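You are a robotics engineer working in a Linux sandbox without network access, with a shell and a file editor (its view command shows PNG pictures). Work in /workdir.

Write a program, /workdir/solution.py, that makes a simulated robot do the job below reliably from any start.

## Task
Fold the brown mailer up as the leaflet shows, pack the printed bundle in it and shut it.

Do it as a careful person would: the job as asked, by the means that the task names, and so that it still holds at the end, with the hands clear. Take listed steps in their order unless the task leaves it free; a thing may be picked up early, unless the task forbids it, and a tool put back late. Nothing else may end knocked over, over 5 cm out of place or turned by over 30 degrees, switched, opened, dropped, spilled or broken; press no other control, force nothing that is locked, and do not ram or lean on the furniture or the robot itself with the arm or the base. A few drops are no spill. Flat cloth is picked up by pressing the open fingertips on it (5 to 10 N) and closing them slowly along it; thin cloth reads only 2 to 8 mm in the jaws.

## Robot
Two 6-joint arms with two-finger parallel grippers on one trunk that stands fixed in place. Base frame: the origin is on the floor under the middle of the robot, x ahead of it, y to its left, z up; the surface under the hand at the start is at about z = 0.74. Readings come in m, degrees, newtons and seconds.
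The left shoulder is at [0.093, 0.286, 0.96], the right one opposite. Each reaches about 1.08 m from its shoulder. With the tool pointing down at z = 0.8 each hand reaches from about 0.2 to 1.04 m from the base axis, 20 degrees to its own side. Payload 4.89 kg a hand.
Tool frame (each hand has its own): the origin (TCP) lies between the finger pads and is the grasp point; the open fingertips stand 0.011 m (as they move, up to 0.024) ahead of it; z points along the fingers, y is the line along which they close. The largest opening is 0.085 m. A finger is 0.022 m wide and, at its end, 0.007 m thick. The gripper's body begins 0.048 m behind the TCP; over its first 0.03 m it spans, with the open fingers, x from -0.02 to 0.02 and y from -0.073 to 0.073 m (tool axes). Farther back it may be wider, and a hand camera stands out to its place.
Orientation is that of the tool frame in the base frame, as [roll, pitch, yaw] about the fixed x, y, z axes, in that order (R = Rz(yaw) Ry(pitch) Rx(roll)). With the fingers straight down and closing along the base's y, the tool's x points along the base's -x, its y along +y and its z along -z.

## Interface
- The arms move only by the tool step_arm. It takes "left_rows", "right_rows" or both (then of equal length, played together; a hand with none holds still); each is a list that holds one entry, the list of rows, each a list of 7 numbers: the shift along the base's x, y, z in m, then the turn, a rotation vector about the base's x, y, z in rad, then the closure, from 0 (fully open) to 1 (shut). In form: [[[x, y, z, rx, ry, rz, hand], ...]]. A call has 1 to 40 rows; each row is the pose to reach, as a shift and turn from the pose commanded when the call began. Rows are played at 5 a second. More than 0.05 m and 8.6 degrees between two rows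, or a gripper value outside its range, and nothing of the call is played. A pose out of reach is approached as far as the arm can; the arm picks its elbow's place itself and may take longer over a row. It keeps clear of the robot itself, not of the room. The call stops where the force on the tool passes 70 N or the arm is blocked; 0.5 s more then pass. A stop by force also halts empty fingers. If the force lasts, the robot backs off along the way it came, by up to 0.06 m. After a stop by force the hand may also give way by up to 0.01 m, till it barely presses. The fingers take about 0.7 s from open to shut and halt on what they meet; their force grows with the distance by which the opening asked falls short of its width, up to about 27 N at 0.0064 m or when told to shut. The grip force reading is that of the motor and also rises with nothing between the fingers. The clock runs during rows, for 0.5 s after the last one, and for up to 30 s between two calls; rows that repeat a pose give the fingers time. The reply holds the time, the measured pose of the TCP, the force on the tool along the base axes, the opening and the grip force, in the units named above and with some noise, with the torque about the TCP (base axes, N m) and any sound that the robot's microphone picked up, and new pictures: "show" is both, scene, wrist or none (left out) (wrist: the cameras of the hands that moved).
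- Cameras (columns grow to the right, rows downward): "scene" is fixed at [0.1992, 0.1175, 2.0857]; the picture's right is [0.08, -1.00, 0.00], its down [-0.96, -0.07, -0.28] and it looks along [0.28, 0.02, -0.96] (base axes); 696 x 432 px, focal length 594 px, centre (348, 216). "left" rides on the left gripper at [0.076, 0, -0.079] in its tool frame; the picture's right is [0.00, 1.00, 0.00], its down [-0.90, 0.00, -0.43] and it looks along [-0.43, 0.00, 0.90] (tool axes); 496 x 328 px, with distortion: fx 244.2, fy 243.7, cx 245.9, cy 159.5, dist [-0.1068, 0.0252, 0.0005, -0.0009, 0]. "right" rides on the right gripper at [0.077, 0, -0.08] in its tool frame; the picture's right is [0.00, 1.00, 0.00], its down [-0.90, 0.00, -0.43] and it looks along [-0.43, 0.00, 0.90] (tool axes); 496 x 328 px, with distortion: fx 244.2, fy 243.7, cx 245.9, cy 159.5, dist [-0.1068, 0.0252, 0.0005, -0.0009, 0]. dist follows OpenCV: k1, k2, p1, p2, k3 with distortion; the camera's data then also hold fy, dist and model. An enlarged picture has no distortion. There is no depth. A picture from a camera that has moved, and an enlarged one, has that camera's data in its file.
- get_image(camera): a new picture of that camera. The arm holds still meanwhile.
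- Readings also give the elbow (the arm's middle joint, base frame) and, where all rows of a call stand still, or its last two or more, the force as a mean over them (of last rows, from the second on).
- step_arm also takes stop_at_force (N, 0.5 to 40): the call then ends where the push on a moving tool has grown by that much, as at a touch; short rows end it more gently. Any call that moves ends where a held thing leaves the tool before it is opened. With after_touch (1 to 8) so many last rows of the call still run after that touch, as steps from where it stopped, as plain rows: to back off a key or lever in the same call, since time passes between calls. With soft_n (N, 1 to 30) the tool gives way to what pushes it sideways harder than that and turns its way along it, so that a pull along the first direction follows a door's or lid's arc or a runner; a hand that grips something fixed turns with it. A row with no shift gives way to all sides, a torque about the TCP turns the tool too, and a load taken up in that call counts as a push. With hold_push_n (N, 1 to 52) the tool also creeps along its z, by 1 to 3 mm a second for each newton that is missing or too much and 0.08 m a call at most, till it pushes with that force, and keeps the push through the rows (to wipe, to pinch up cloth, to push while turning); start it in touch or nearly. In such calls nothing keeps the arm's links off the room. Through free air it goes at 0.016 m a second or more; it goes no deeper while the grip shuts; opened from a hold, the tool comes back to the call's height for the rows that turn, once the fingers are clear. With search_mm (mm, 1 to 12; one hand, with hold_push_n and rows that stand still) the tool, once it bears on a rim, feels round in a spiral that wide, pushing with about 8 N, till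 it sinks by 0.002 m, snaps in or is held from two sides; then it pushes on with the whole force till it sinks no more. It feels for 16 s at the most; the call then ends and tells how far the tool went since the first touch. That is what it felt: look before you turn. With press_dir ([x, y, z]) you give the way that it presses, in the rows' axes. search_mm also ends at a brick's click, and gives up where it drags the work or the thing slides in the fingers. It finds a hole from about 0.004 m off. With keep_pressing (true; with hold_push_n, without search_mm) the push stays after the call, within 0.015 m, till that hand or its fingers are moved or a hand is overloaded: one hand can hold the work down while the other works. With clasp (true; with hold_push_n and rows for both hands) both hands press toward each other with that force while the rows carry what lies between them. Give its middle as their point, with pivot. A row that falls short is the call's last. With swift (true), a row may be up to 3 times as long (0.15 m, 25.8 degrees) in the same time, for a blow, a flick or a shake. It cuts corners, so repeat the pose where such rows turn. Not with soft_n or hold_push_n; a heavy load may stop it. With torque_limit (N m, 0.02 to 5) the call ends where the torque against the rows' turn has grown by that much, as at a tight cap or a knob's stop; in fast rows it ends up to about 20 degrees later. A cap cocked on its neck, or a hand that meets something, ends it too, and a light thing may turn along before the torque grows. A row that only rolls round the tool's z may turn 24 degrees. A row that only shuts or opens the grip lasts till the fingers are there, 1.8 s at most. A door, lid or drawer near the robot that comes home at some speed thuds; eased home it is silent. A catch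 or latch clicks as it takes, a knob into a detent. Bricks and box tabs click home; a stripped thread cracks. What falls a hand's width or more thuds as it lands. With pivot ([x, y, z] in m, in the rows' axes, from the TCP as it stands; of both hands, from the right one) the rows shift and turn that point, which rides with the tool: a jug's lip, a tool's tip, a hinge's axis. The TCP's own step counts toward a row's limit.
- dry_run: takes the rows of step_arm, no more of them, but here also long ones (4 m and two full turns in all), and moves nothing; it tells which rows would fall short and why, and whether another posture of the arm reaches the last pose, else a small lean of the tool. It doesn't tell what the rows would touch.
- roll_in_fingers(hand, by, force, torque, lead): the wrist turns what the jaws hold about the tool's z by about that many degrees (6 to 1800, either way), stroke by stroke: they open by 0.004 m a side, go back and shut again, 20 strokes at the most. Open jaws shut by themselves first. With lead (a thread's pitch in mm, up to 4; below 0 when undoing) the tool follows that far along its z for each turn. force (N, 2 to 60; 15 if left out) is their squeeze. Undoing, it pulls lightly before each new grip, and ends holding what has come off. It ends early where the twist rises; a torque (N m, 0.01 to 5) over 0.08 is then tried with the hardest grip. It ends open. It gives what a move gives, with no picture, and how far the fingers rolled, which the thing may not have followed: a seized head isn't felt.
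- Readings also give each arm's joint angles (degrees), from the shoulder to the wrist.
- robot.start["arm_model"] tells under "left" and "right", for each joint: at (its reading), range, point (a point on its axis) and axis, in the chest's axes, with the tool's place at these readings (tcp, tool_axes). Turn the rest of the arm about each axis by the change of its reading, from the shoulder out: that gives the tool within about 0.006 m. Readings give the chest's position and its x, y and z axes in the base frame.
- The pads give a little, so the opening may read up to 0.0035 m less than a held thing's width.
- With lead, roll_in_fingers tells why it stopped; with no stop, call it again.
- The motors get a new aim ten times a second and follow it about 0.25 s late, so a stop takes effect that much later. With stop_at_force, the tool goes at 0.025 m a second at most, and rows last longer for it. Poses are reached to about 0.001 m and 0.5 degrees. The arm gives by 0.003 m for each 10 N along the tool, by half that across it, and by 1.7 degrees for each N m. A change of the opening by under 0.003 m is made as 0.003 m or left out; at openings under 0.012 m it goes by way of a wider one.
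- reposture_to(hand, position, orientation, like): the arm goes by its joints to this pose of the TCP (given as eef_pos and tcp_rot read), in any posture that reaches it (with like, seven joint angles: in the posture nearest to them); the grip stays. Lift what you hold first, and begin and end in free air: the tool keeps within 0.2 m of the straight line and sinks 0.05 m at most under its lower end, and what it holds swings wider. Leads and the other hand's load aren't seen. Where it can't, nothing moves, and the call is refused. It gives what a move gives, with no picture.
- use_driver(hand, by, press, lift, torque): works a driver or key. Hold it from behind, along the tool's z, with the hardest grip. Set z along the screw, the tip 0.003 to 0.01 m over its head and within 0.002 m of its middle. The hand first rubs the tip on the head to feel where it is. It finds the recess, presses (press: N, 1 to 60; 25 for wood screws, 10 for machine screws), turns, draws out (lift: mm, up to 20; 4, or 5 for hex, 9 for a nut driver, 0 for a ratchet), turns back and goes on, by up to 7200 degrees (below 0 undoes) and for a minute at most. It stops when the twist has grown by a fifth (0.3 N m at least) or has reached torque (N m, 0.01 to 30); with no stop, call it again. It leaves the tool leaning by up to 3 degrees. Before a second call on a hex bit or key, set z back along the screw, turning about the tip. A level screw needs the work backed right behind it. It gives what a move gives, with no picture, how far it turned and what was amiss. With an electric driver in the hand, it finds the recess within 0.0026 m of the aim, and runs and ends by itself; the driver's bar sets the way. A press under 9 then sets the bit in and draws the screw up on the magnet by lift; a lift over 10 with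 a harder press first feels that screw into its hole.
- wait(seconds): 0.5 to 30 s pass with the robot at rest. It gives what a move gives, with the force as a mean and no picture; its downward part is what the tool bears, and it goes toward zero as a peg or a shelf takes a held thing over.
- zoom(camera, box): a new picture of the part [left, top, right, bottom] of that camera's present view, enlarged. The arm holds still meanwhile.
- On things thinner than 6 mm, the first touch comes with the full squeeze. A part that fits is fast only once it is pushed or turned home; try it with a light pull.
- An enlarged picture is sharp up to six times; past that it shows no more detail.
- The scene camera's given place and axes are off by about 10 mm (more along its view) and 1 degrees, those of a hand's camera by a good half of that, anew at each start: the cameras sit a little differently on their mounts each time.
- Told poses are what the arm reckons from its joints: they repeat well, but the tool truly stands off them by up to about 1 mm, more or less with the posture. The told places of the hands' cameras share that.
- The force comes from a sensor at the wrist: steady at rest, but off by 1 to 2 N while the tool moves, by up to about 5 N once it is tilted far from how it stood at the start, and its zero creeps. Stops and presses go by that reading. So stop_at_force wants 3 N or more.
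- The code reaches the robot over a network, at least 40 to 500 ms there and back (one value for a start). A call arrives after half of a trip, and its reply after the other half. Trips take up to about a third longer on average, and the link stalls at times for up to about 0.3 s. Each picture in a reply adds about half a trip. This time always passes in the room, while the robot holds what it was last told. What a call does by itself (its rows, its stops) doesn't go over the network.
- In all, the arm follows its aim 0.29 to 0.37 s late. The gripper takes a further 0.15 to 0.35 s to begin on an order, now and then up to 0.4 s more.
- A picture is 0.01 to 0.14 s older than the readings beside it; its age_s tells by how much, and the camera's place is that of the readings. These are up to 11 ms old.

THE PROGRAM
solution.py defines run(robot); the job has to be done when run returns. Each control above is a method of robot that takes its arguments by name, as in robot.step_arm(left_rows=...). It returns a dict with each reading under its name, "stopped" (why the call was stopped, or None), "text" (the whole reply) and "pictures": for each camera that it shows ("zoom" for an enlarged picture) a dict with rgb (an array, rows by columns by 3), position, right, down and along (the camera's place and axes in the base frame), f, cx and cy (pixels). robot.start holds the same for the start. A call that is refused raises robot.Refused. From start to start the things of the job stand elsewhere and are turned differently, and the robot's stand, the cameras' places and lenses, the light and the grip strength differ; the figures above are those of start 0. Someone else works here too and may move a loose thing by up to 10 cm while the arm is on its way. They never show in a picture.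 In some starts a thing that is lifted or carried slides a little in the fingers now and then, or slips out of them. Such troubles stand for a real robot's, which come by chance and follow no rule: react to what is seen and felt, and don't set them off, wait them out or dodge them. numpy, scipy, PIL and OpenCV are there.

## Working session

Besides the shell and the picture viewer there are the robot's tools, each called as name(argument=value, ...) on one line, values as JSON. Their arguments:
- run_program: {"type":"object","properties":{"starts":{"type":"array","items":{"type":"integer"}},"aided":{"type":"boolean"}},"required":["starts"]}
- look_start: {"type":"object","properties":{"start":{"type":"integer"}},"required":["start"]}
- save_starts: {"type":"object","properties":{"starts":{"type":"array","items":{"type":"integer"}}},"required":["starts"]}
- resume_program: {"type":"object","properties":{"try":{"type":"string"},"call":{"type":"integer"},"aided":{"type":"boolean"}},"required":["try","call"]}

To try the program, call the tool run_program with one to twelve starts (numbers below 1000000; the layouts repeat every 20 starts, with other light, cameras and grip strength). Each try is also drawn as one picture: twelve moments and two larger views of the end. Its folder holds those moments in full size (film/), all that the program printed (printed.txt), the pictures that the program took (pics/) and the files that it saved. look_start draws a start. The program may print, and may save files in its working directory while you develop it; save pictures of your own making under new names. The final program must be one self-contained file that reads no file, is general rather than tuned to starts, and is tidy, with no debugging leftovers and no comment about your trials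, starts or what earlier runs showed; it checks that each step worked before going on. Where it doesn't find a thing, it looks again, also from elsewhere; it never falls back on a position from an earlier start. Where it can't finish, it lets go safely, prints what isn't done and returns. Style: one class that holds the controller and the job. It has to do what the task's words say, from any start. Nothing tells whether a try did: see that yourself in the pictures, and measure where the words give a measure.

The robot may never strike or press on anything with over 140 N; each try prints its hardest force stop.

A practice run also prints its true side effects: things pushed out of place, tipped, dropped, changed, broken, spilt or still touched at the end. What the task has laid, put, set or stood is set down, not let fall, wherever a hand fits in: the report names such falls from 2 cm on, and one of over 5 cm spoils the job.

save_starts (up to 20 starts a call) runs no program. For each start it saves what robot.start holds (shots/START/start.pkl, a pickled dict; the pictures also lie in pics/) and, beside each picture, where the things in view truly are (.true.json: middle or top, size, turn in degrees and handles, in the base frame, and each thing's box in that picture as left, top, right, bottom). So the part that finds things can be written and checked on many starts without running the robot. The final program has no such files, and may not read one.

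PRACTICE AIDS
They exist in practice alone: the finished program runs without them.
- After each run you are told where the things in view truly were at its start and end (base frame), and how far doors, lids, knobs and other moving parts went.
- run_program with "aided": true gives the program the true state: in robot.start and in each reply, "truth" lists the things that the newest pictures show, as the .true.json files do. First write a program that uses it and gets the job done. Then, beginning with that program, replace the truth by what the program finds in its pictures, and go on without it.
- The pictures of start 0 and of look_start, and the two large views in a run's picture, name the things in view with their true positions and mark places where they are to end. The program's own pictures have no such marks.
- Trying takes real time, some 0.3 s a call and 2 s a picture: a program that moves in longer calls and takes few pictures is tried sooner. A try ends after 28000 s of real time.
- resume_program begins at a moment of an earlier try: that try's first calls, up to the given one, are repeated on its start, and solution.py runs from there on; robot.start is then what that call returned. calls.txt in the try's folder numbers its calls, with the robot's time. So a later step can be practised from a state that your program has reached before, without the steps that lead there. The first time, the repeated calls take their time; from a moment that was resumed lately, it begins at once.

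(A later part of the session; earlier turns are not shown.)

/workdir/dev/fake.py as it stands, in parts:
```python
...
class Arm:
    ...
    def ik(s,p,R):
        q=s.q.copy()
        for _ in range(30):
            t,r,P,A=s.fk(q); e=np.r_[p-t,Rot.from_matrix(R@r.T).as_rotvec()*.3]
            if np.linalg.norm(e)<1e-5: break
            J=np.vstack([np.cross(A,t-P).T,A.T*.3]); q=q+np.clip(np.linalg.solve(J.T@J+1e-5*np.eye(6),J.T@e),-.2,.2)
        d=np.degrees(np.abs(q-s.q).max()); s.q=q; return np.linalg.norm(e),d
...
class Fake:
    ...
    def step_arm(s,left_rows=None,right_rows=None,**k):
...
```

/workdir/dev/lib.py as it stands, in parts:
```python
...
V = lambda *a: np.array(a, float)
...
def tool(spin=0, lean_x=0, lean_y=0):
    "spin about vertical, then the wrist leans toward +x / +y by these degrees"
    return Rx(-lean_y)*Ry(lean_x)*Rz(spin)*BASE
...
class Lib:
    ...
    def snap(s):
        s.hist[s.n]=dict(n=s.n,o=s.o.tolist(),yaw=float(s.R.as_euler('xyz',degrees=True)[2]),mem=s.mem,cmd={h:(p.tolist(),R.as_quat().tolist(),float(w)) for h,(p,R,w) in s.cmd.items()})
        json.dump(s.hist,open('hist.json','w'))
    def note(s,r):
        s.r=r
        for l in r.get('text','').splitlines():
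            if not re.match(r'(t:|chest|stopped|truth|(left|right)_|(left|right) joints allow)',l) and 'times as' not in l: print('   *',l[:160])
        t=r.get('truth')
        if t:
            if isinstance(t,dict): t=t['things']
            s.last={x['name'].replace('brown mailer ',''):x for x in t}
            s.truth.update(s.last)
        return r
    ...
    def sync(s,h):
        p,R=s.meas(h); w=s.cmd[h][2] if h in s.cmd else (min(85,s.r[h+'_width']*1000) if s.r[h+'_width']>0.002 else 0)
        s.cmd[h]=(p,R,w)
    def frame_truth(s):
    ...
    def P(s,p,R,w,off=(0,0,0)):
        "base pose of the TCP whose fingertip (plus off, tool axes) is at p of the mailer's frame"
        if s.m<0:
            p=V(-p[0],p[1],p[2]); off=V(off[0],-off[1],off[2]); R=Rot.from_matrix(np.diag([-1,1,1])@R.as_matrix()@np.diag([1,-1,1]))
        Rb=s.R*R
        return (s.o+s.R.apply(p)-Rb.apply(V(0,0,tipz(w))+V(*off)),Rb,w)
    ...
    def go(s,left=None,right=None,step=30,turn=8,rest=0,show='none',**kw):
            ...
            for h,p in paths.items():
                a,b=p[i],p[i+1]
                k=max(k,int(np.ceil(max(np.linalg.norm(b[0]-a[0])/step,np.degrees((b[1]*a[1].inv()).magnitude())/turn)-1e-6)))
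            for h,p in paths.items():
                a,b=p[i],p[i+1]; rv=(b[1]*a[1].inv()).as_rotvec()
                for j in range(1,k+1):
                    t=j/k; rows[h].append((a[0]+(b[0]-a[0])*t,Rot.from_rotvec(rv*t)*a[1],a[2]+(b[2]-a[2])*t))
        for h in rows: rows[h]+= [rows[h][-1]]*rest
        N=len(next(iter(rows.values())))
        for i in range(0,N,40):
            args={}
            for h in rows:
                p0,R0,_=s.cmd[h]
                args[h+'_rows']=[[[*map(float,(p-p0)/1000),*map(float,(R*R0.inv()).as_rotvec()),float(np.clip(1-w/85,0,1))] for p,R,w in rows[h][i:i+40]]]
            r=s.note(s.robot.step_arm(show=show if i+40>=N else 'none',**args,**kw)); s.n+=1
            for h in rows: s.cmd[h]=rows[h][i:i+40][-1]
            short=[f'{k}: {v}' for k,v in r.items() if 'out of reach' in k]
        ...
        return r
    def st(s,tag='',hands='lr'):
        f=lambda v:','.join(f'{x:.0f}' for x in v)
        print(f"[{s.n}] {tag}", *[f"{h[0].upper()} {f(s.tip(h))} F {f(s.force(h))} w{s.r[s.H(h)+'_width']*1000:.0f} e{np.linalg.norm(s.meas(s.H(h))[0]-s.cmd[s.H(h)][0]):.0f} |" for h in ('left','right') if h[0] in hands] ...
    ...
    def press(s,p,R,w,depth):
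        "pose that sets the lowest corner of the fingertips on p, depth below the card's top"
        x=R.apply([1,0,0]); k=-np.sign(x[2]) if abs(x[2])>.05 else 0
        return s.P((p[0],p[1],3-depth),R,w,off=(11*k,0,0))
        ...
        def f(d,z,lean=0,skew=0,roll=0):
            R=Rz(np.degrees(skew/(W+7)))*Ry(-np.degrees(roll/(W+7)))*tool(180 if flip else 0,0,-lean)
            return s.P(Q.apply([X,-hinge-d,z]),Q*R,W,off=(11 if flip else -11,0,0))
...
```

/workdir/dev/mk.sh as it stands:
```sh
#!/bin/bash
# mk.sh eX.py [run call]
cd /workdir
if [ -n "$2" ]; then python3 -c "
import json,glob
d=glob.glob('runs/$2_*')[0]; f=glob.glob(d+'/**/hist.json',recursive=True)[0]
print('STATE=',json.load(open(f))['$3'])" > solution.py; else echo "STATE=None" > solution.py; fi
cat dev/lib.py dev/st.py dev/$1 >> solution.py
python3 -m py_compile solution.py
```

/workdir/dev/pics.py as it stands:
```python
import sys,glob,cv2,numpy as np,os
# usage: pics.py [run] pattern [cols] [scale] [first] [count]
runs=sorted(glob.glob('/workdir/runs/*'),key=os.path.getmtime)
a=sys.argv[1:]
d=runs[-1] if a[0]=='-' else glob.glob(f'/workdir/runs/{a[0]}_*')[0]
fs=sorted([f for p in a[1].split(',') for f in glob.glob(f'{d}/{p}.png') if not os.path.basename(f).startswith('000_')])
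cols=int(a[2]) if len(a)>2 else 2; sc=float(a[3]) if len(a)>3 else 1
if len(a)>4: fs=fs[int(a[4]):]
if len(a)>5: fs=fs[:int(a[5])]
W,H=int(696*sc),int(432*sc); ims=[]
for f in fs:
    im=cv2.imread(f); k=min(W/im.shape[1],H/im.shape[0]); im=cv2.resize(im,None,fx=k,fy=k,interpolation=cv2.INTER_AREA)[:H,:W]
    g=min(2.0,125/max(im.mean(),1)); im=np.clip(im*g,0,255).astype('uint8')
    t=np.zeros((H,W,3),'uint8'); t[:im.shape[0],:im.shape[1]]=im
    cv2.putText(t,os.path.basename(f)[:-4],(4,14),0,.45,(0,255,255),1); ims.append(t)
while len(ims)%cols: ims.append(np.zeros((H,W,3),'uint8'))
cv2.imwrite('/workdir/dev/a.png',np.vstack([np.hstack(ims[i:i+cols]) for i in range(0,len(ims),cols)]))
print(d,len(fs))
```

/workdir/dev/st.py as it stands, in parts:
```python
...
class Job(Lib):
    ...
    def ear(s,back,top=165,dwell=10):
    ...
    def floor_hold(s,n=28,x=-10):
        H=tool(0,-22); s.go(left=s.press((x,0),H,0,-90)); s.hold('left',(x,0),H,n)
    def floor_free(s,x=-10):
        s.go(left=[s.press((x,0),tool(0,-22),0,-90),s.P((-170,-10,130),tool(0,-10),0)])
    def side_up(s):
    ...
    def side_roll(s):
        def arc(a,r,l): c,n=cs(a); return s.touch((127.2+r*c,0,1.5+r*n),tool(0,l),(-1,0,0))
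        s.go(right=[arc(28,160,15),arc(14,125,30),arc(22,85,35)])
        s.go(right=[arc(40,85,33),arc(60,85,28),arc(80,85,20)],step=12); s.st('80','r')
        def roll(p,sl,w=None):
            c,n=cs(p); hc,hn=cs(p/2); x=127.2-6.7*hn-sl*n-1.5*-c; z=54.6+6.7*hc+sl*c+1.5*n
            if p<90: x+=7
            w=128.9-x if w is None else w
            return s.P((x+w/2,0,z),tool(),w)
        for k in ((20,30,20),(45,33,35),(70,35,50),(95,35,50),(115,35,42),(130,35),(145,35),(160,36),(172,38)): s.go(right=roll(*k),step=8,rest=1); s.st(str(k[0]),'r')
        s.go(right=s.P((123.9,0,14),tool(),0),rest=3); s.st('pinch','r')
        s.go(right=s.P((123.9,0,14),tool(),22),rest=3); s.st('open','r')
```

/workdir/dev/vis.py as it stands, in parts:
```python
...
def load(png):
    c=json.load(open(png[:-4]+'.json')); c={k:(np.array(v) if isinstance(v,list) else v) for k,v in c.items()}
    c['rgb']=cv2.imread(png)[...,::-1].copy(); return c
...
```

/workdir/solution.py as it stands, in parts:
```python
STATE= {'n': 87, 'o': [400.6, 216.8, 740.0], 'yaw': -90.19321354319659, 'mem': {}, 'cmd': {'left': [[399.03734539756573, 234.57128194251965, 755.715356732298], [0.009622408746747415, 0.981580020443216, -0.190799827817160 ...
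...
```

resume_program(try="027_start4", call=87, aided=true)

```text
start 4: the program ran to its end; ended at 263 s after 12 calls; force stops 0; side effects: pk box is still touched; picture: runs/029_start4/film.png
truly, at the start (base frame, m): brown mailer middle [0.452, 0.171, 0.741], turned -97.0 degrees; printed bundle middle [0.529, -0.143, 0.766], turned -156.0 degrees; brown mailer inside top [0.456, 0.17, 0.743], turned -97.0 degrees; bundle board middle [0.529, -0.143, 0.743], turned 114.0 degrees; brown mailer right lid wing middle [0.589, 0.017, 0.741], turned to 0.0 degrees (shut 90.0, open 0.0); brown mailer right back ear middle [0.51, 0.016, 0.741], turned to 0.0 degrees (shut 90.0, open 0.0); brown mailer right inner wall middle [0.425, -0.04, 0.741], turned to 0.0 degrees (shut 90.0, open 0.0); brown mailer right wall top middle [0.429, -0.012, 0.741], turned to 0.0 degrees (shut 90.0, open 0.0); brown mailer right outer wall middle [0.433, 0.018, 0.741], turned to -0.0 degrees (shut 90.0, open 0.0); brown mailer left back ear middle [0.547, 0.306, 0.741], turned to 0.0 degrees (shut 90.0, open 0.0); brown mailer left lid wing middle [0.623, 0.285, 0.741], turned to 0.0 degrees (shut 90.0, open 0.0); brown mailer left outer wall middle [0.472, 0.324, 0.741], turned to -0.0 degrees (shut 90.0, open 0.0); brown mailer left wall top middle [0.476, 0.353, 0.741], turned to 0.0 degrees (shut 90.0, open 0.0); brown mailer left inner wall middle [0.479, 0.382, 0.741], turned to 0.0 degrees (shut 90.0, open 0.0); brown mailer right front ear middle [0.358, 0.036, 0.741], turned to -0.0 degrees (shut 90.0, open 0.0); mailer leaflet middle [0.826, 0.299, 0.873], turned -84.0 degrees
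truly, at the end (base frame, m): brown mailer middle [0.402, 0.216, 0.741], turned -90.0 degrees; printed bundle middle [0.529, -0.143, 0.766], turned -156.0 degrees; brown mailer inside top [0.406, 0.216, 0.743], turned -90.0 degrees; brown mailer right wall top middle [0.402, 0.092, 0.794], turned to 94.0 degrees (shut 90.0, open 0.0); brown mailer front wall middle [0.35, 0.216, 0.768], turned to 88.3 degrees (shut 90.0, open 0.0); brown mailer back wall middle [0.454, 0.216, 0.768], turned to 88.2 degrees (shut 90.0, open 0.0); brown mailer right lid wing middle [0.456, 0.081, 0.845], turned to -0.3 degrees (shut 90.0, open 0.0); brown mailer right inner wall middle [0.402, 0.096, 0.768], turned to 85.2 degrees (shut 90.0, open 0.0); brown mailer right outer wall middle [0.402, 0.089, 0.768], turned to 89.5 degrees (shut 90.0, open 0.0); brown mailer right front ear middle [0.372, 0.092, 0.767], turned to 89.5 degrees (shut 90.0, open 0.0); brown mailer right back ear middle [0.432, 0.092, 0.767], turned to 89.4 degrees (shut 90.0, open 0.0); brown mailer lid middle [0.457, 0.216, 0.844], turned to 0.1 degrees (shut 90.0, open 0.0); brown mailer left outer wall middle [0.402, 0.37, 0.742], turned to 0.0 degrees (shut 90.0, open 0.0); brown mailer left lid wing middle [0.457, 0.351, 0.845], turned to 0.2 degrees (shut 90.0, open 0.0); brown mailer tuck flap middle [0.459, 0.216, 0.917], turned to 0.5 degrees (shut 90.0, open 0.0); bundle board middle [0.529, -0.143, 0.743], turned 114.0 degrees
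truly, parts that move: brown mailer right lid wing turns from 90 (shut) to 0 (open) degrees: 0 at the start, -0.3 to 0 on the way, -0.3 at the end; brown mailer right back ear turns from 90 (shut) to 0 (open) degrees: 0 at the start, 0 to 101.5 on the way, 89.4 at the end; brown mailer right inner wall turns from 90 (shut) to 0 (open) degrees: 0 at the start, 0 to 104.4 on the way, 85.2 at the end; brown mailer right wall top turns from 90 (shut) to 0 (open) degrees: 0 at the start, 0 to 94 on the way, 94 at the end; brown mailer right outer wall turns from 90 (shut) to 0 (open) degrees: -0 at the start, -0 to 92.2 on the way, 89.5 at the end; brown mailer left back ear turns from 90 (shut) to 0 (open) degrees: 0 at the start, -0.6 to 0 on the way, -0.6 at the end; brown mailer left lid wing turns from 90 (shut) to 0 (open) degrees: 0 at the start, 0 to 0.2 on the way, 0.2 at the end; brown mailer left outer wall turns from 90 (shut) to 0 (open) degrees: -0 at the start, -0 to 0.1 on the way, 0 at the end
  stopped: stopped in row 2 (right hand): the held thing left the tool; the commanded pose is now the measured one
[88] 168 R 119,-1,11 F -1,1,-0 w20 e0 | box -0,0,1 y-90 t0 FW=86 BW=84 LFE=-10 LBE=-1 RFE=89 RBE=89 ROW=89 RWT=83 RIW=83
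  stopped: stopped in row 2 (right hand): the held thing left the tool; the commanded pose is now the measured one
[89] 171 R 121,0,12 F 0,-1,0 w17 e0 | box -3,1,1 y-90 t0 FW=86 BW=83 LFE=-10 LBE=-1 RFE=89 RBE=89 ROW=90 RWT=75 RIW=104
[90] 175 R 122,0,12 F -0,-0,0 w14 e1 | box -3,1,1 y-90 t0 FW=86 BW=83 LFE=-10 LBE=-1 RFE=89 RBE=89 ROW=90 RWT=75 RIW=104
[91] pinch R 124,-0,11 F -1,-0,2 w9 e2 | box -0,1,2 y-90 t0 FW=86 BW=83 LFE=-10 LBE=-1 RFE=90 RBE=89 ROW=90 RWT=77 RIW=104
[92] open R 124,-0,9 F 0,0,0 w40 e1 | box 1,1,1 y-90 t0 FW=86 BW=83 LFE=-10 LBE=-1 RFE=89 RBE=89 ROW=90 RWT=77 RIW=102
   * heard: click
[95] press R 124,-0,56 F 1,-1,5 w0 e2 | box 1,1,1 y-90 t0 FW=88 BW=88 LFE=-10 LBE=-1 RFE=89 RBE=89 ROW=90 RWT=81 RIW=98
[96] press R 123,-0,56 F 0,-2,13 w0 e6 | box 1,1,1 y-90 t0 FW=88 BW=88 LFE=-10 LBE=-1 RFE=90 RBE=90 ROW=90 RWT=87 RIW=92
[97] press R 123,-0,55 F 1,-3,20 w0 e9 | box 1,1,1 y-90 t0 FW=88 BW=88 LFE=-10 LBE=-1 RFE=90 RBE=90 ROW=90 RWT=93 RIW=86
[98] press R 123,-0,55 F 4,-4,28 w0 e13 | box 1,1,1 y-90 t0 FW=88 BW=88 LFE=-10 LBE=-1 RFE=90 RBE=90 ROW=90 RWT=94 RIW=85
[99] off R 124,-1,71 F 0,-0,-0 w0 e1 | box 1,1,1 y-90 t0 FW=88 BW=88 LFE=-10 LBE=-1 RFE=90 RBE=89 ROW=90 RWT=94 RIW=85
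```

```bash
cd /workdir
python3 - <<'EOF'
s=open('/workdir/dev/lib.py').read()
a=s.index("        N=len(next(iter(rows.values())))"); b=s.index("    def st(s")
new='''        s.heard=[]; goal=dict(s.cmd)
        while len(next(iter(rows.values()))):
            args={}; last=len(next(iter(rows.values())))<=40
            for h in rows:
                p0,R0,_=s.cmd[h]
                args[h+'_rows']=[[[*map(float,(p-p0)/1000),*map(float,(R*R0.inv()).as_rotvec()),float(np.clip(1-w/85,0,1))] for p,R,w in rows[h][:40]]]
            r=s.note(s.robot.step_arm(show=show if last else 'none',**args,**kw)); s.n+=1
            s.heard+=re.findall(r'heard: (.*)',r['text'])
            short=[f'{k}: {v}' for k,v in r.items() if 'out of reach' in k]
            if short: raise RuntimeError(f'call {s.n}: {short}')
            if r['stopped'] and 'left the tool' in r['stopped']:
                k=int(re.search(r'row (\\d+)',r['stopped']).group(1))-1; print('  (let go in row',k+1,')')
                for h in s.cmd: s.sync(h)
                n=len(next(iter(rows.values())))-k
                rows={h:rows[h][k:] if h in rows else [goal[h]]*n for h in s.cmd}
                for h in rows:
                    p,R,_=s.cmd[h]; q,Q,w=rows[h][0]; rows[h]=[((p+q)/2,Rot.from_rotvec((Q*R.inv()).as_rotvec()/2)*R,w)]+rows[h]
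                s.snap(); continue
            for h in rows: s.cmd[h]=rows[h][:40][-1]; rows[h]=rows[h][40:]
            if r['stopped'] or 'hold_push_n' in kw:
                for h in (s.cmd if r['stopped'] else rows): s.sync(h)
                if r['stopped']: print('  stopped:',r['stopped']); s.snap(); break
            s.snap()
        return r
'''
s=s[:a]+new+s[b:]
open('/workdir/dev/lib.py','w').write(s)
s=open('/workdir/dev/st.py').read()
a=s.index("        for k in ((20,30,20)")
s=s[:a]+'''        s.go(right=[roll(*k) for k in ((20,30,20),(45,33,35),(70,35,50),(95,35,50),(115,35,42),(130,35),(145,35))],step=8); s.st('145','r')
        s.seat()
    def seat(s):
        def inner(x,z,w,l): return s.P((x,0,z),tool(0,l),w,off=(0,-w/2*np.sign(tool().apply([0,1,0])[0]),0))
        for k in ((108,21,24,-3),(115,20,20,-6),(119,18,18,-7),(121,16,18,-7),(121.5,11,18,-7),(121.5,6,18,-7)): s.go(right=inner(*k),step=4,rest=1); s.st(str(k),'r')
        s.go(right=[inner(115,6,20,-4),inner(108,10,32,0)],step=8); s.st('open','r')
        s.go(right=[inner(108,70,32,0),s.P((123.9,0,70),tool(),0)],rest=2)
        s.go(right=s.P((123.9,0,48),tool(),0),step=5,rest=2); s.st('press','r')
        s.go(right=s.P((123.9,0,90),tool(),0)); s.st('off','r')
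'''
open('/workdir/dev/st.py','w').write(s)
EOF
cat > dev/e2.py <<'EOF'
def run(robot):
    s=Job(robot)
    s.floor_free(); s.m=-1
    s.floor_hold(); s.ear(True); s.ear(False)
    s.side_up(); s.side_roll()
EOF
dev/mk.sh e2.py 024 55 && python3 dev/fake.py 400,218 2>&1 | tail -20
```

```text
call 30 ['side_up', 'run']: left unreachable -206, left j3 -6
call 31 ['side_up', 'run']: left unreachable -233, left j3 -68, left jump -27
call 32 ['side_up', 'run']: left j3 -74
call 33 ['side_up', 'run']: left j3 -73
call 34 ['side_up', 'run']: left j3 -73
call 35 ['side_up', 'run']: left j3 -73
call 36 ['side_up', 'run']: left j3 -73
call 37 ['side_roll', 'run']: left j3 -97
call 38 ['side_roll', 'run']: left j3 -97
call 39 ['side_roll', 'run']: left j3 -104
call 40 ['seat', 'side_roll']: left j3 -105
call 41 ['seat', 'side_roll']: left j3 -105
call 42 ['seat', 'side_roll']: left j3 -106
call 43 ['seat', 'side_roll']: left j3 -106
call 44 ['seat', 'side_roll']: left j3 -106
call 45 ['seat', 'side_roll']: left j3 -107
call 46 ['seat', 'side_roll']: left j3 -107
call 47 ['seat', 'side_roll']: left j3 -103
call 48 ['seat', 'side_roll']: left j3 -101
call 49 ['seat', 'side_roll']: left j3 -99
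```

```bash
cd /workdir && cat dev/fake.py && python3 dev/fake.py 400,218 400,120 450,100 450,0 2>&1 | grep -v "left j3 -[0-9][0-9]" | head -40; python3 -c "
import pickle
d=pickle.load(open('shots/4/start.pkl','rb')); 
for j in d['arm_model']['left']['joints'] if 'joints' in d['arm_model']['left'] else [d['arm_model']['left']]: print(j)"
```

```text
"""kinematic stand-in for the robot: joint limits, reach and arm-to-arm clearance of a planned sequence"""
import numpy as np, pickle, sys, io, contextlib
from scipy.spatial.transform import Rotation as Rot
class Arm:
    def __init__(s,m):
        k=[0,1,3,4,5,6]; s.q0=np.radians(np.array(m['at'])[k]); s.rng=np.radians(np.array(m['range'])[k])
        s.p=np.array(m['point'])[k]+[0,0,.96]; s.a=np.array(m['axis'],float)[k]; s.a/=np.linalg.norm(s.a,axis=1)[:,None]
        s.t=np.array(m['tcp'])+[0,0,.96]; s.R=Rot.from_matrix(np.array(m['tool_axes']).T).as_matrix(); s.q=s.q0.copy()
    def fk(s,q):
        R=np.eye(3); t=np.zeros(3); P=[]; A=[]
        for i in range(6):
            P.append(R@s.p[i]+t); A.append(R@s.a[i]); r=Rot.from_rotvec(s.a[i]*(q[i]-s.q0[i])).as_matrix()
            t=t+R@(s.p[i]-r@s.p[i]); R=R@r
        return R@s.t+t,R@s.R,np.array(P),np.array(A)
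    def ik(s,p,R):
        q=s.q.copy()
        for _ in range(30):
            t,r,P,A=s.fk(q); e=np.r_[p-t,Rot.from_matrix(R@r.T).as_rotvec()*.3]
            if np.linalg.norm(e)<1e-5: break
            J=np.vstack([np.cross(A,t-P).T,A.T*.3]); q=q+np.clip(np.linalg.solve(J.T@J+1e-5*np.eye(6),J.T@e),-.2,.2)
        d=np.degrees(np.abs(q-s.q).max()); s.q=q; return np.linalg.norm(e),d
    def balls(s):
        t,r,P,A=s.fk(s.q); z=r[:,2]; B=[]
        def seg(a,b,rad,n): B.extend(np.r_[a+(b-a)*u,rad] for u in np.linspace(0,1,n))
        seg(P[1],P[2],.06,8); e=P[2]+A[2]*((P[3]-P[2])@A[2]); seg(P[2],e,.06,2); seg(e,P[3],.045,8); seg(P[3],P[4],.045,3); seg(P[4],P[5],.045,3)
        seg(P[5]+z*-.03,t-z*.10,.04,4); seg(t-z*.075-r[:,1]*.04,t-z*.075+r[:,1]*.04,.025,3); seg(t-z*.04,t+z*.01,.013,3)
        c=t+r[:,0]*.076-z*.079; seg(c,c,.022,1)
        return np.array(B)
class Fake:
    class Refused(Exception): pass
    def __init__(s,n=4):
        s.start=pickle.load(open(f'/workdir/shots/{n}/start.pkl','rb')); s.arm={h:Arm(s.start['arm_model'][h]) for h in ('left','right')}
        s.cmd={h:(np.array(s.start[h+'_eef_pos']),Rot.from_euler('xyz',s.start[h+'_tcp_rot'],degrees=True)) for h in s.arm}; s.w={h:.085 for h in s.arm}; s.n=0; s.t=0; s.log=[]
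    def reply(s):
        r={'stopped':None,'text':'','pictures':{},'t':s.t}
        for h,(p,R) in s.cmd.items(): r.update({h+'_eef_pos':p,h+'_tcp_rot':R.as_euler('xyz',degrees=True),h+'_width':s.w[h],h+'_contact_force':np.zeros(3),h+'_ft_torque':np.zeros(3),h+'_grasp_force':0,h+'_joint angles':np.insert(np.degrees(s.arm[h].q),2,0)})
        return r
    def step_arm(s,left_rows=None,right_rows=None,**k):
        s.n+=1; rows={h:r[0] for h,r in (('left',left_rows),('right',right_rows)) if r}; c0=dict(s.cmd); bad={}
        who=[f.function for f in __import__('inspect').stack()[2:4]]
        def note(k,v): bad[k]=min(bad.get(k,1e9),v)
        for i in range(len(next(iter(rows.values())))):
            s.t+=.2
            for h in rows:
                r=rows[h][i]; p=c0[h][0]+r[:3]; R=Rot.from_rotvec(r[3:6])*c0[h][1]; s.cmd[h]=(p,R); s.w[h]=.085*(1-r[6]); a=s.arm[h]
                e,d=a.ik(p,R.as_matrix())
                if e>1e-3: note(h+' unreachable',-e*1000)
                if d>25: note(h+' jump',-d)
                m=np.degrees(np.minimum(a.q-a.rng[:,0],a.rng[:,1]-a.q))
                for j in np.where(m<np.array([5,5,18,5,5,6]))[0]: note(f'{h} j{j+1}',m[j])
                if abs(np.sin(a.q[4]))<.25: note(h+' wrist-sing',np.degrees(np.arcsin(abs(np.sin(a.q[4])))))
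            L,R_=s.arm['left'].balls(),s.arm['right'].balls()
            D=np.linalg.norm(L[:,None,:3]-R_[None,:,:3],axis=2)-L[:,None,3]-R_[None,:,3]
            if D.min()<.025: i_,j_=np.unravel_index(D.argmin(),D.shape); note('arms',D.min()*1000); bad['at']=i_+j_/100
            for h,B in (('left',L),('right',R_)):
                B=B[10:]; z=(B[:-4,2]-B[:-4,3]-.74).min()*1000
                if z<20: note(h+' table',z)
                c=np.hypot(np.maximum(B[:,0]-.16,0),np.maximum(B[:,2]-.797,0))-B[:,3]
                if c.min()<.02: note(h+' beam',c.min()*1000)
        s.t+=.7
        if bad: s.log.append(f'call {s.n} {who}: '+', '.join(f'{k} {v:.2f}' if k=='at' else f'{k} {v:.0f}' for k,v in bad.items()))
        return s.reply()
    def wait(s,seconds): s.n+=1; s.t+=seconds; return s.reply()
    def zoom(s,**k): s.n+=1; return s.reply()
    def get_image(s,**k): s.n+=1; return s.reply()
if __name__=='__main__':
    sys.path.insert(0,'/workdir'); import solution as S, os; os.chdir('/tmp')
    for xy in sys.argv[1:]:
        x,y=map(float,xy.split(','))
        def ft(s): s.o=S.V(x,y,740); s.R=S.Rz(-90)
        S.Lib.frame_truth=ft; S.Lib.snap=lambda s:0; S.Job.drag=lambda *a:0
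        f=Fake()
        with contextlib.redirect_stdout(io.StringIO()): S.run(f)
        print('==',xy,f.n,'calls',round(f.t),'s'); print(*f.log,sep='\n')
== 400,218 49 calls 136 s
call 23 ['pry', 'side_up']: left j3 16
call 25 ['pry', 'side_up']: left j3 8
call 26 ['side_up', 'run']: left j3 -6, left unreachable -81
call 27 ['side_up', 'run']: left unreachable -94, left j3 -6
call 28 ['side_up', 'run']: left unreachable -115, left j3 -6
call 29 ['side_up', 'run']: left unreachable -152, left j3 -6
call 30 ['side_up', 'run']: left unreachable -206, left j3 -6
== 400,120 49 calls 136 s
call 23 ['pry', 'side_up']: left j3 16
call 25 ['pry', 'side_up']: left j3 8
call 26 ['side_up', 'run']: left j3 -6, left unreachable -81
call 27 ['side_up', 'run']: left unreachable -94, left j3 -6
call 28 ['side_up', 'run']: left unreachable -115, left j3 -6
call 29 ['side_up', 'run']: left unreachable -152, left j3 -6
call 30 ['side_up', 'run']: left unreachable -206, left j3 -6
== 450,100 49 calls 136 s
call 23 ['pry', 'side_up']: left j3 16
call 25 ['pry', 'side_up']: left j3 8
call 26 ['side_up', 'run']: left j3 -6, left unreachable -81
call 27 ['side_up', 'run']: left unreachable -94, left j3 -6
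call 28 ['side_up', 'run']: left unreachable -115, left j3 -6
call 29 ['side_up', 'run']: left unreachable -152, left j3 -6
call 30 ['side_up', 'run']: left unreachable -206, left j3 -6
== 450,0 49 calls 136 s
call 23 ['pry', 'side_up']: left j3 16
call 25 ['pry', 'side_up']: left j3 8
call 26 ['side_up', 'run']: left j3 -6, left unreachable -81
call 27 ['side_up', 'run']: left unreachable -94, left j3 -6
call 28 ['side_up', 'run']: left unreachable -115, left j3 -6
call 29 ['side_up', 'run']: left unreachable -152, left j3 -6
call 30 ['side_up', 'run']: left unreachable -206, left j3 -6
{'at': [-4.37, 3.25, 0.0, 103.04, 106.25, 89.99, -4.38], 'range': [[-170.0, 170.0], [-95.0, 112.0], [0.0, 0.0], [2.0, 164.0], [-66.0, 273.0], [-170.0, 170.0], [-175.0, 175.0]], 'point': [[0.06, 0.42, 0.0], [0.0705, 0.2824, 0.0], [0.0705, 0.2824, 0.0], [0.0845, 0.4149, 0.4243], [0.4597, 0.4435, 0.3144], [0.4694, 0.3169, 0.3144], [0.569, 0.3245, 0.2143]], 'axis': [[0.0, 0.0, -1.0], [-0.0762, 0.9971, 0.0], [0.0, 0.0, 0.0], [-0.0762, 0.9971, 0.0], [0.0762, -0.9971, 0.0], [0.9971, 0.0762, -0.0006], [0.0006, 0.0002, 1.0]], 'slides': [False, False, False, False, False, False, False], 'tcp': [0.569, 0.3245, 0.0723], 'tool_axes': [[-1.0, 0.0002, 0.0006], [0.0002, 1.0, -0.0002], [-0.0006, -0.0002, -1.0]]}
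```

```bash
cd /workdir && python3 - <<'EOF'
s=open('dev/fake.py').read()
s=s.replace("        f=Fake()\n","""        f=Fake()
        if getattr(S,'STATE',None):
            for h,(p,q,w) in S.STATE['cmd'].items():
                p0,R0=f.cmd[h]; p=np.array(p)/1000; R=Rot.from_quat(q); rv=(R*R0.inv()).as_rotvec()
                for t in np.linspace(0,1,30): f.arm[h].ik(p0+(p-p0)*t,(Rot.from_rotvec(rv*t)*R0).as_matrix())
                f.cmd[h]=(p,R)
""")
open('dev/fake.py','w').write(s)
EOF
python3 dev/fake.py 400,218
```

```text
== 400,218 46 calls 103 s
call 1 ['floor_free', 'run']: left j3 17
call 6 ['ear', 'run']: left j3 16
call 7 ['ear', 'run']: left j3 3
call 8 ['ear', 'run']: left j3 -1
call 10 ['ear', 'run']: left j3 -1
call 11 ['ear', 'run']: left j3 5
call 12 ['ear', 'run']: left j3 4
call 13 ['ear', 'run']: left j3 5
call 14 ['ear', 'run']: left j3 13
call 16 ['ear', 'run']: left j3 12
call 18 ['pry', 'side_up']: left j3 16
call 19 ['pry', 'side_up']: left j3 16
call 20 ['pry', 'side_up']: left j3 15
call 21 ['pry', 'side_up']: left j3 15
call 22 ['pry', 'side_up']: left j3 12
call 23 ['pry', 'side_up']: left j3 11
call 24 ['side_up', 'run']: left j3 16
call 25 ['side_up', 'run']: left j3 18
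call 36 ['side_roll', 'run']: left j3 18
call 37 ['seat', 'side_roll']: left j3 18
call 38 ['seat', 'side_roll']: left j3 18
call 39 ['seat', 'side_roll']: left j3 18
call 40 ['seat', 'side_roll']: left j3 18
call 41 ['seat', 'side_roll']: left j3 17
call 42 ['seat', 'side_roll']: left j3 17
call 43 ['seat', 'side_roll']: left j3 16
call 44 ['seat', 'side_roll']: left j3 18
```

```bash
cd /workdir && cat > dev/e2.py <<'EOF'
def run(robot):
    s=Job(robot)
    s.go(left=s.press((-10,85),tool(0,-22),0,7),step=10); s.st('slid')
    s.o=s.o+V(85,0,0)
    s.floor_free(); s.frame_truth(); s.m=-1
    s.floor_hold(); s.frame_truth(); s.ear(True); s.ear(False)
    s.side_up(); s.side_roll()
EOF
dev/mk.sh e2.py 024 55 && python3 dev/fake.py 485,218; python3 - <<'EOF'
import json,glob,numpy as np
for n in range(20):
    T={}
    for f in glob.glob(f'/workdir/shots/{n}/pics/*.true.json'):
        t=json.load(open(f)); t=t['things'] if isinstance(t,dict) else t
        T.update({x['name']:x for x in t})
    g=lambda k:(f"{T[k]['centre'][0]*1000:4.0f},{T[k]['centre'][1]*1000:4.0f} y{T[k]['yaw']:4.0f}" if k in T else '   -   ')
    print(n,'blank',g('brown mailer'),'| bundle',g('printed bundle'),'| leaf',g('mailer leaflet'),[k for k in T if not k.startswith(('brown','printed','bundle','mailer'))])
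EOF
```

```text
== 485,218 47 calls 106 s
call 1 ['run', '<module>']: left j3 18
call 8 ['ear', 'run']: left j3 16
call 9 ['ear', 'run']: left j3 13
call 11 ['ear', 'run']: left j3 13
call 12 ['ear', 'run']: left j3 15
call 13 ['ear', 'run']: left j3 17
call 14 ['ear', 'run']: left j3 18
0 blank  491, 186 y-111 | bundle  544,-158 y  76 | leaf    -    []
1 blank  385, 170 y-106 | bundle  390,-163 y  17 | leaf    -    []
2 blank  455, 121 y-119 | bundle  447,-225 y 176 | leaf  826,  74 y-100 []
3 blank  404, 228 y -93 | bundle  434,-157 y -31 | leaf    -    []
4 blank  452, 171 y -97 | bundle  529,-143 y-156 | leaf  826, 299 y -84 []
5 blank  424, 274 y -88 | bundle  389,-105 y -52 | leaf  773, 340 y -86 []
6 blank  371, 221 y-115 | bundle  389,-190 y-139 | leaf  787, 200 y -82 []
7 blank  412, 140 y-111 | bundle  413,-149 y-174 | leaf  812, 290 y -95 []
8 blank  383, 177 y -86 | bundle  374,-176 y   9 | leaf  767, 193 y -94 []
9 blank  417, 185 y -66 | bundle  449,-151 y   3 | leaf    -    []
10 blank  398,  33 y-107 | bundle  458,-286 y-139 | leaf  836, 121 y-107 []
11 blank  441,  93 y-102 | bundle  577,-177 y  41 | leaf  878, 231 y -95 []
12 blank  365, 148 y-118 | bundle  488,-154 y 165 | leaf  736, 259 y -77 []
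13 blank  382, 100 y -73 | bundle  429,-266 y -33 | leaf  815,  44 y -82 []
14 blank  453, 221 y -98 | bundle  514, -95 y  67 | leaf  816, 249 y -93 []
15 blank  403, 218 y-109 | bundle  387,-189 y 153 | leaf    -    []
16 blank  432, 260 y -99 | bundle  437,-132 y -28 | leaf    -    []
17 blank  437, 148 y-120 | bundle  426,-189 y -16 | leaf  814, 206 y -83 []
18 blank  387, 219 y-105 | bundle  440,-156 y 150 | leaf  781, 188 y -80 []
19 blank  337, 202 y-106 | bundle  485,-169 y  44 | leaf  758, 137 y -88 []
```

resume_program(try="024_start4", call=55, aided=true)

```text
start 4: the program ran to its end; ended at 283 s after 47 calls; force stops 1, the hardest at 70 N; side effects: pk box is still touched; pk box left inner is still touched; picture: runs/030_start4/film.png
truly, at the start (base frame, m): brown mailer middle [0.452, 0.171, 0.741], turned -97.0 degrees; printed bundle middle [0.529, -0.143, 0.766], turned -156.0 degrees; brown mailer inside top [0.456, 0.17, 0.743], turned -97.0 degrees; bundle board middle [0.529, -0.143, 0.743], turned 114.0 degrees; brown mailer right lid wing middle [0.589, 0.017, 0.741], turned to 0.0 degrees (shut 90.0, open 0.0); brown mailer right back ear middle [0.51, 0.016, 0.741], turned to 0.0 degrees (shut 90.0, open 0.0); brown mailer right inner wall middle [0.425, -0.04, 0.741], turned to 0.0 degrees (shut 90.0, open 0.0); brown mailer right wall top middle [0.429, -0.012, 0.741], turned to 0.0 degrees (shut 90.0, open 0.0); brown mailer right outer wall middle [0.433, 0.018, 0.741], turned to -0.0 degrees (shut 90.0, open 0.0); brown mailer left back ear middle [0.547, 0.306, 0.741], turned to 0.0 degrees (shut 90.0, open 0.0); brown mailer left lid wing middle [0.623, 0.285, 0.741], turned to 0.0 degrees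 (shut 90.0, open 0.0); brown mailer left outer wall middle [0.472, 0.324, 0.741], turned to -0.0 degrees (shut 90.0, open 0.0); brown mailer left wall top middle [0.476, 0.353, 0.741], turned to 0.0 degrees (shut 90.0, open 0.0); brown mailer left inner wall middle [0.479, 0.382, 0.741], turned to 0.0 degrees (shut 90.0, open 0.0); brown mailer right front ear middle [0.358, 0.036, 0.741], turned to -0.0 degrees (shut 90.0, open 0.0); mailer leaflet middle [0.826, 0.299, 0.873], turned -84.0 degrees
truly, at the end (base frame, m): brown mailer middle [0.436, 0.215, 0.741], turned -92.0 degrees; printed bundle middle [0.529, -0.143, 0.766], turned -156.0 degrees; brown mailer inside top [0.44, 0.215, 0.743], turned -92.0 degrees; brown mailer left inner wall middle [0.439, 0.356, 0.811], turned to 46.3 degrees (shut 90.0, open 0.0); brown mailer front wall middle [0.38, 0.216, 0.768], turned to 80.9 degrees (shut 90.0, open 0.0); brown mailer back wall middle [0.492, 0.213, 0.768], turned to 80.7 degrees (shut 90.0, open 0.0); brown mailer left lid wing middle [0.508, 0.348, 0.844], turned to -0.7 degrees (shut 90.0, open 0.0); brown mailer left wall top middle [0.44, 0.373, 0.789], turned to 29.9 degrees (shut 90.0, open 0.0); brown mailer left front ear middle [0.406, 0.34, 0.77], turned to 87.9 degrees (shut 90.0, open 0.0); brown mailer left back ear middle [0.473, 0.339, 0.77], turned to 88.1 degrees (shut 90.0, open 0.0); brown mailer left outer wall middle [0.44, 0.357, 0.763], turned to 55.1 degrees (shut 90.0, open 0.0); brown mailer lid middle [0.504, 0.213, 0.843], turned to -0.3 degrees (shut 90.0, open 0.0); brown mailer right back ear middle [0.466, 0.09, 0.77], turned to 89.8 degrees (shut 90.0, open 0.0); brown mailer right front ear middle [0.399, 0.087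, 0.77], turned to 78.6 degrees (shut 90.0, open 0.0); brown mailer right outer wall middle [0.432, 0.061, 0.742], turned to 0.1 degrees (shut 90.0, open 0.0); brown mailer right lid wing middle [0.501, 0.078, 0.844], turned to -0.3 degrees (shut 90.0, open 0.0)
truly, parts that move: brown mailer right lid wing turns from 90 (shut) to 0 (open) degrees: 0 at the start, -0.3 to 0 on the way, -0.3 at the end; brown mailer right back ear turns from 90 (shut) to 0 (open) degrees: 0 at the start, 0 to 90 on the way, 89.8 at the end; brown mailer right inner wall turns from 90 (shut) to 0 (open) degrees: 0 at the start, 0 to 0 on the way, -0 at the end; brown mailer right wall top turns from 90 (shut) to 0 (open) degrees: 0 at the start, 0 to 0.3 on the way, 0.2 at the end; brown mailer right outer wall turns from 90 (shut) to 0 (open) degrees: -0 at the start, -0 to 0.1 on the way, 0.1 at the end; brown mailer left back ear turns from 90 (shut) to 0 (open) degrees: 0 at the start, -0.6 to 154 on the way, 88.1 at the end; brown mailer left lid wing turns from 90 (shut) to 0 (open) degrees: 0 at the start, -6.8 to 0.2 on the way, -0.7 at the end; brown mailer left outer wall turns from 90 (shut) to 0 (open) degrees: -0 at the start, -0 to 91.3 on the way, 55.1 at the end
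85] 14 R 208,0,9 F 2,2,3 w60 e2 | box 2,1,1 y-92 t0 FW=81 BW=78 TF=0 LLW=-1 LBE=92 RFE=79 RBE=90 LOW=14
   * stops so far: 1, the hardest at 70 N
[86] 25 R 200,1,22 F 4,4,4 w60 e2 | box 2,1,1 y-92 t0 FW=81 BW=78 TF=0 LLW=-1 LBE=92 RFE=79 RBE=90 LOW=20
   * stops so far: 1, the hardest at 70 N
[87] 45 R 186,1,43 F 8,2,8 w60 e2 | box 2,1,1 y-92 t0 FW=81 BW=78 TF=0 LLW=-1 LBE=92 RFE=79 RBE=90 LOW=44
   * stops so far: 1, the hardest at 70 N
[88] 70 R 161,1,59 F 6,1,7 w60 e2 | box 2,1,1 y-92 t0 FW=81 BW=78 TF=0 LLW=-1 LBE=92 RFE=79 RBE=90 LOW=75
   * stops so far: 1, the hardest at 70 N
[89] off box 2,1,1 y-92 t0 FW=81 BW=78 TF=0 LLW=-1 LBE=92 RFE=79 RBE=90 LOW=34
   * stops so far: 1, the hardest at 70 N
   * stops so far: 1, the hardest at 70 N
[91] 80 R 149,1,81 F 1,2,2 w0 e2 | box 2,2,1 y-92 t0 FW=81 BW=78 TF=0 LLW=-1 LBE=92 RFE=79 RBE=90 LOW=79
   * stops so far: 1, the hardest at 70 N
[92] 145 R 113,1,28 F -2,-0,4 w30 e2 | box 2,2,1 y-92 t0 FW=81 BW=79 TF=0 LLW=-1 LBE=97 RFE=79 RBE=90 LOW=91
   * stops so far: 1, the hardest at 70 N
[93] (108, 21, 24, -3) R 119,1,21 F -3,-1,3 w24 e1 | box 1,2,1 y-92 t0 FW=81 BW=79 TF=0 LLW=-1 LBE=90 RFE=79 RBE=90 LOW=89
   * stops so far: 1, the hardest at 70 N
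[94] (115, 20, 20, -6) R 124,1,20 F -5,-0,1 w20 e2 | box -1,2,1 y-92 t0 FW=81 BW=79 TF=0 LLW=-1 LBE=89 RFE=79 RBE=90 LOW=89
   * stops so far: 1, the hardest at 70 N
[95] (119, 18, 18, -7) R 126,1,19 F -7,-1,4 w18 e2 | box -1,2,1 y-92 t0 FW=81 BW=79 TF=0 LLW=-1 LBE=90 RFE=79 RBE=90 LOW=90
   * stops so far: 1, the hardest at 70 N
[96] (121, 16, 18, -7) R 128,1,17 F -7,-1,5 w18 e2 | box -1,2,1 y-92 t0 FW=81 BW=80 TF=0 LLW=-1 LBE=90 RFE=79 RBE=90 LOW=90
   * stops so far: 1, the hardest at 70 N
[97] (121.5, 11, 18, -7) R 129,0,12 F -6,-1,3 w18 e1 | box -1,2,1 y-92 t0 FW=81 BW=80 TF=0 LLW=-1 LBE=90 RFE=79 RBE=90 LOW=90
   * stops so far: 1, the hardest at 70 N
[98] (121.5, 6, 18, -7) R 129,1,6 F -4,-1,3 w18 e1 | box -1,2,1 y-92 t0 FW=81 BW=80 TF=0 LLW=-1 LBE=90 RFE=79 RBE=90 LOW=90
   * stops so far: 1, the hardest at 70 N
[99] open R 124,0,9 F -2,-1,0 w32 e1 | box -1,2,1 y-92 t0 FW=81 BW=81 TF=0 LLW=-1 LBE=89 RFE=79 RBE=90 LOW=89
   * stops so far: 1, the hardest at 70 N
   * stops so far: 1, the hardest at 70 N
[101] press R 127,1,53 F 8,-3,20 w10 e6 | box -1,2,1 y-92 t0 FW=81 BW=81 TF=0 LLW=-1 LBE=88 RFE=79 RBE=90 LOW=32
   * stops so far: 1, the hardest at 70 N
[102] off R 125,1,88 F 0,3,1 w5 e2 | box -1,2,1 y-92 t0 FW=81 BW=81 LLW=-1 LBE=88 RFE=79 RBE=90 LOW=55
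```

```bash
cd /workdir && ls runs | tail -3 && grep -v "stops so far" runs/030_start4/printed.txt | cut -c1-190 | head -32; sed -i "s/r'(t:|chest|stopped|truth|/r'(t:|chest|stopped|stops so|truth|/" dev/lib.py; python3 dev/pics.py 030 'film/*' 3 .6
```

```text
028_start4
029_start4
030_start4
  stopped: stopped in row 6 (left hand): the force on the tool passed its limit at 70 N (the readings are from after the stop); the commanded pose is now the measured one
[56] slid L -11,35,4 F -1,2,5 w0 e0 | R 179,7,100 F 1,1,0 w0 e0 | box 1,34,1 y-90 t0 FW=82 BW=78 TF=0 LBE=-1 RFE=78 RBE=90
frame [433.8 214.  740. ] -90.93
frame [434.2 214.2 740. ] -90.93
[63] 90 R 135,22,20 F 1,1,2 w0 e2 | box 1,1,1 y-92 t0 FW=82 BW=87 TF=0 LLW=-1 LBE=89 RFE=79 RBE=90
[65] top R 97,34,20 F -1,-1,1 w0 e2 | box 0,1,1 y-92 t0 FW=82 BW=78 TF=0 LLW=-1 LBE=154 RFE=79 RBE=90
[66] off box 0,1,1 y-92 t0 FW=82 BW=78 TF=0 LLW=-1 LBE=92 RFE=79 RBE=90
[69] 90 R 132,-21,20 F 1,-0,1 w0 e2 | box 0,1,1 y-92 t0 FW=93 BW=78 TF=0 LLW=-1 LBE=92 RFE=79 RBE=90
[71] top R 98,-29,20 F 1,1,1 w0 e2 | box 0,1,1 y-92 t0 FW=81 BW=78 TF=0 LLW=-1 LBE=92 RFE=79 RBE=90
[72] off box 0,1,1 y-92 t0 FW=81 BW=78 TF=0 LLW=-1 LBE=92 RFE=79 RBE=90
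[76] edge 53.1 z 0.5 R 251,2,1 F 10,0,5 w60 e4 | box 0,1,1 y-92 t0 FW=81 BW=78 TF=0 LLW=-1 LBE=92 RFE=79 RBE=90
[78] A up L -10,1,3 F -6,-1,21 w0 e10 | R 251,2,4 F 7,1,3 w60 e3 | box 0,1,1 y-92 t0 FW=81 BW=78 TF=0 LLW=-1 LBE=92 RFE=79 RBE=90 LOW=2
[79] both R 249,1,1 F 13,-1,2 w60 e4 | box 0,1,1 y-92 t0 FW=81 BW=78 TF=0 LLW=-1 LBE=92 RFE=79 RBE=90 LOW=1
[80] 14 R 246,1,5 F 14,0,3 w60 e4 | box 1,1,1 y-92 t0 FW=81 BW=78 TF=0 LLW=-1 LBE=92 RFE=79 RBE=90
[81] 22 R 243,1,10 F 13,1,4 w60 e4 | box 2,1,1 y-92 t0 FW=81 BW=78 TF=0 LLW=-1 LBE=92 RFE=79 RBE=90
[82] 32 R 234,1,14 F 5,2,2 w60 e2 | box 2,1,1 y-92 t0 FW=81 BW=78 TF=0 LLW=-1 LBE=92 RFE=79 RBE=90 LOW=5
[83] 45 R 222,1,18 F 2,2,3 w60 e1 | box 2,1,1 y-92 t0 FW=81 BW=78 TF=0 LLW=-1 LBE=92 RFE=79 RBE=90 LOW=13
[84] 52 R 208,1,16 F 3,2,3 w60 e2 | box 2,1,1 y-92 t0 FW=81 BW=78 TF=0 LLW=-1 LBE=92 RFE=79 RBE=90 LOW=16
[85] 14 R 208,0,9 F 2,2,3 w60 e2 | box 2,1,1 y-92 t0 FW=81 BW=78 TF=0 LLW=-1 LBE=92 RFE=79 RBE=90 LOW=14
[86] 25 R 200,1,22 F 4,4,4 w60 e2 | box 2,1,1 y-92 t0 FW=81 BW=78 TF=0 LLW=-1 LBE=92 RFE=79 RBE=90 LOW=20
[87] 45 R 186,1,43 F 8,2,8 w60 e2 | box 2,1,1 y-92 t0 FW=81 BW=78 TF=0 LLW=-1 LBE=92 RFE=79 RBE=90 LOW=44
[88] 70 R 161,1,59 F 6,1,7 w60 e2 | box 2,1,1 y-92 t0 FW=81 BW=78 TF=0 LLW=-1 LBE=92 RFE=79 RBE=90 LOW=75
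[89] off box 2,1,1 y-92 t0 FW=81 BW=78 TF=0 LLW=-1 LBE=92 RFE=79 RBE=90 LOW=34
[91] 80 R 149,1,81 F 1,2,2 w0 e2 | box 2,2,1 y-92 t0 FW=81 BW=78 TF=0 LLW=-1 LBE=92 RFE=79 RBE=90 LOW=79
[92] 145 R 113,1,28 F -2,-0,4 w30 e2 | box 2,2,1 y-92 t0 FW=81 BW=79 TF=0 LLW=-1 LBE=97 RFE=79 RBE=90 LOW=91
[93] (108, 21, 24, -3) R 119,1,21 F -3,-1,3 w24 e1 | box 1,2,1 y-92 t0 FW=81 BW=79 TF=0 LLW=-1 LBE=90 RFE=79 RBE=90 LOW=89
[94] (115, 20, 20, -6) R 124,1,20 F -5,-0,1 w20 e2 | box -1,2,1 y-92 t0 FW=81 BW=79 TF=0 LLW=-1 LBE=89 RFE=79 RBE=90 LOW=89
[95] (119, 18, 18, -7) R 126,1,19 F -7,-1,4 w18 e2 | box -1,2,1 y-92 t0 FW=81 BW=79 TF=0 LLW=-1 LBE=90 RFE=79 RBE=90 LOW=90
[96] (121, 16, 18, -7) R 128,1,17 F -7,-1,5 w18 e2 | box -1,2,1 y-92 t0 FW=81 BW=80 TF=0 LLW=-1 LBE=90 RFE=79 RBE=90 LOW=90
[97] (121.5, 11, 18, -7) R 129,0,12 F -6,-1,3 w18 e1 | box -1,2,1 y-92 t0 FW=81 BW=80 TF=0 LLW=-1 LBE=90 RFE=79 RBE=90 LOW=90
[98] (121.5, 6, 18, -7) R 129,1,6 F -4,-1,3 w18 e1 | box -1,2,1 y-92 t0 FW=81 BW=80 TF=0 LLW=-1 LBE=90 RFE=79 RBE=90 LOW=90
[99] open R 124,0,9 F -2,-1,0 w32 e1 | box -1,2,1 y-92 t0 FW=81 BW=81 TF=0 LLW=-1 LBE=89 RFE=79 RBE=90 LOW=89
/workdir/runs/030_start4 12
```

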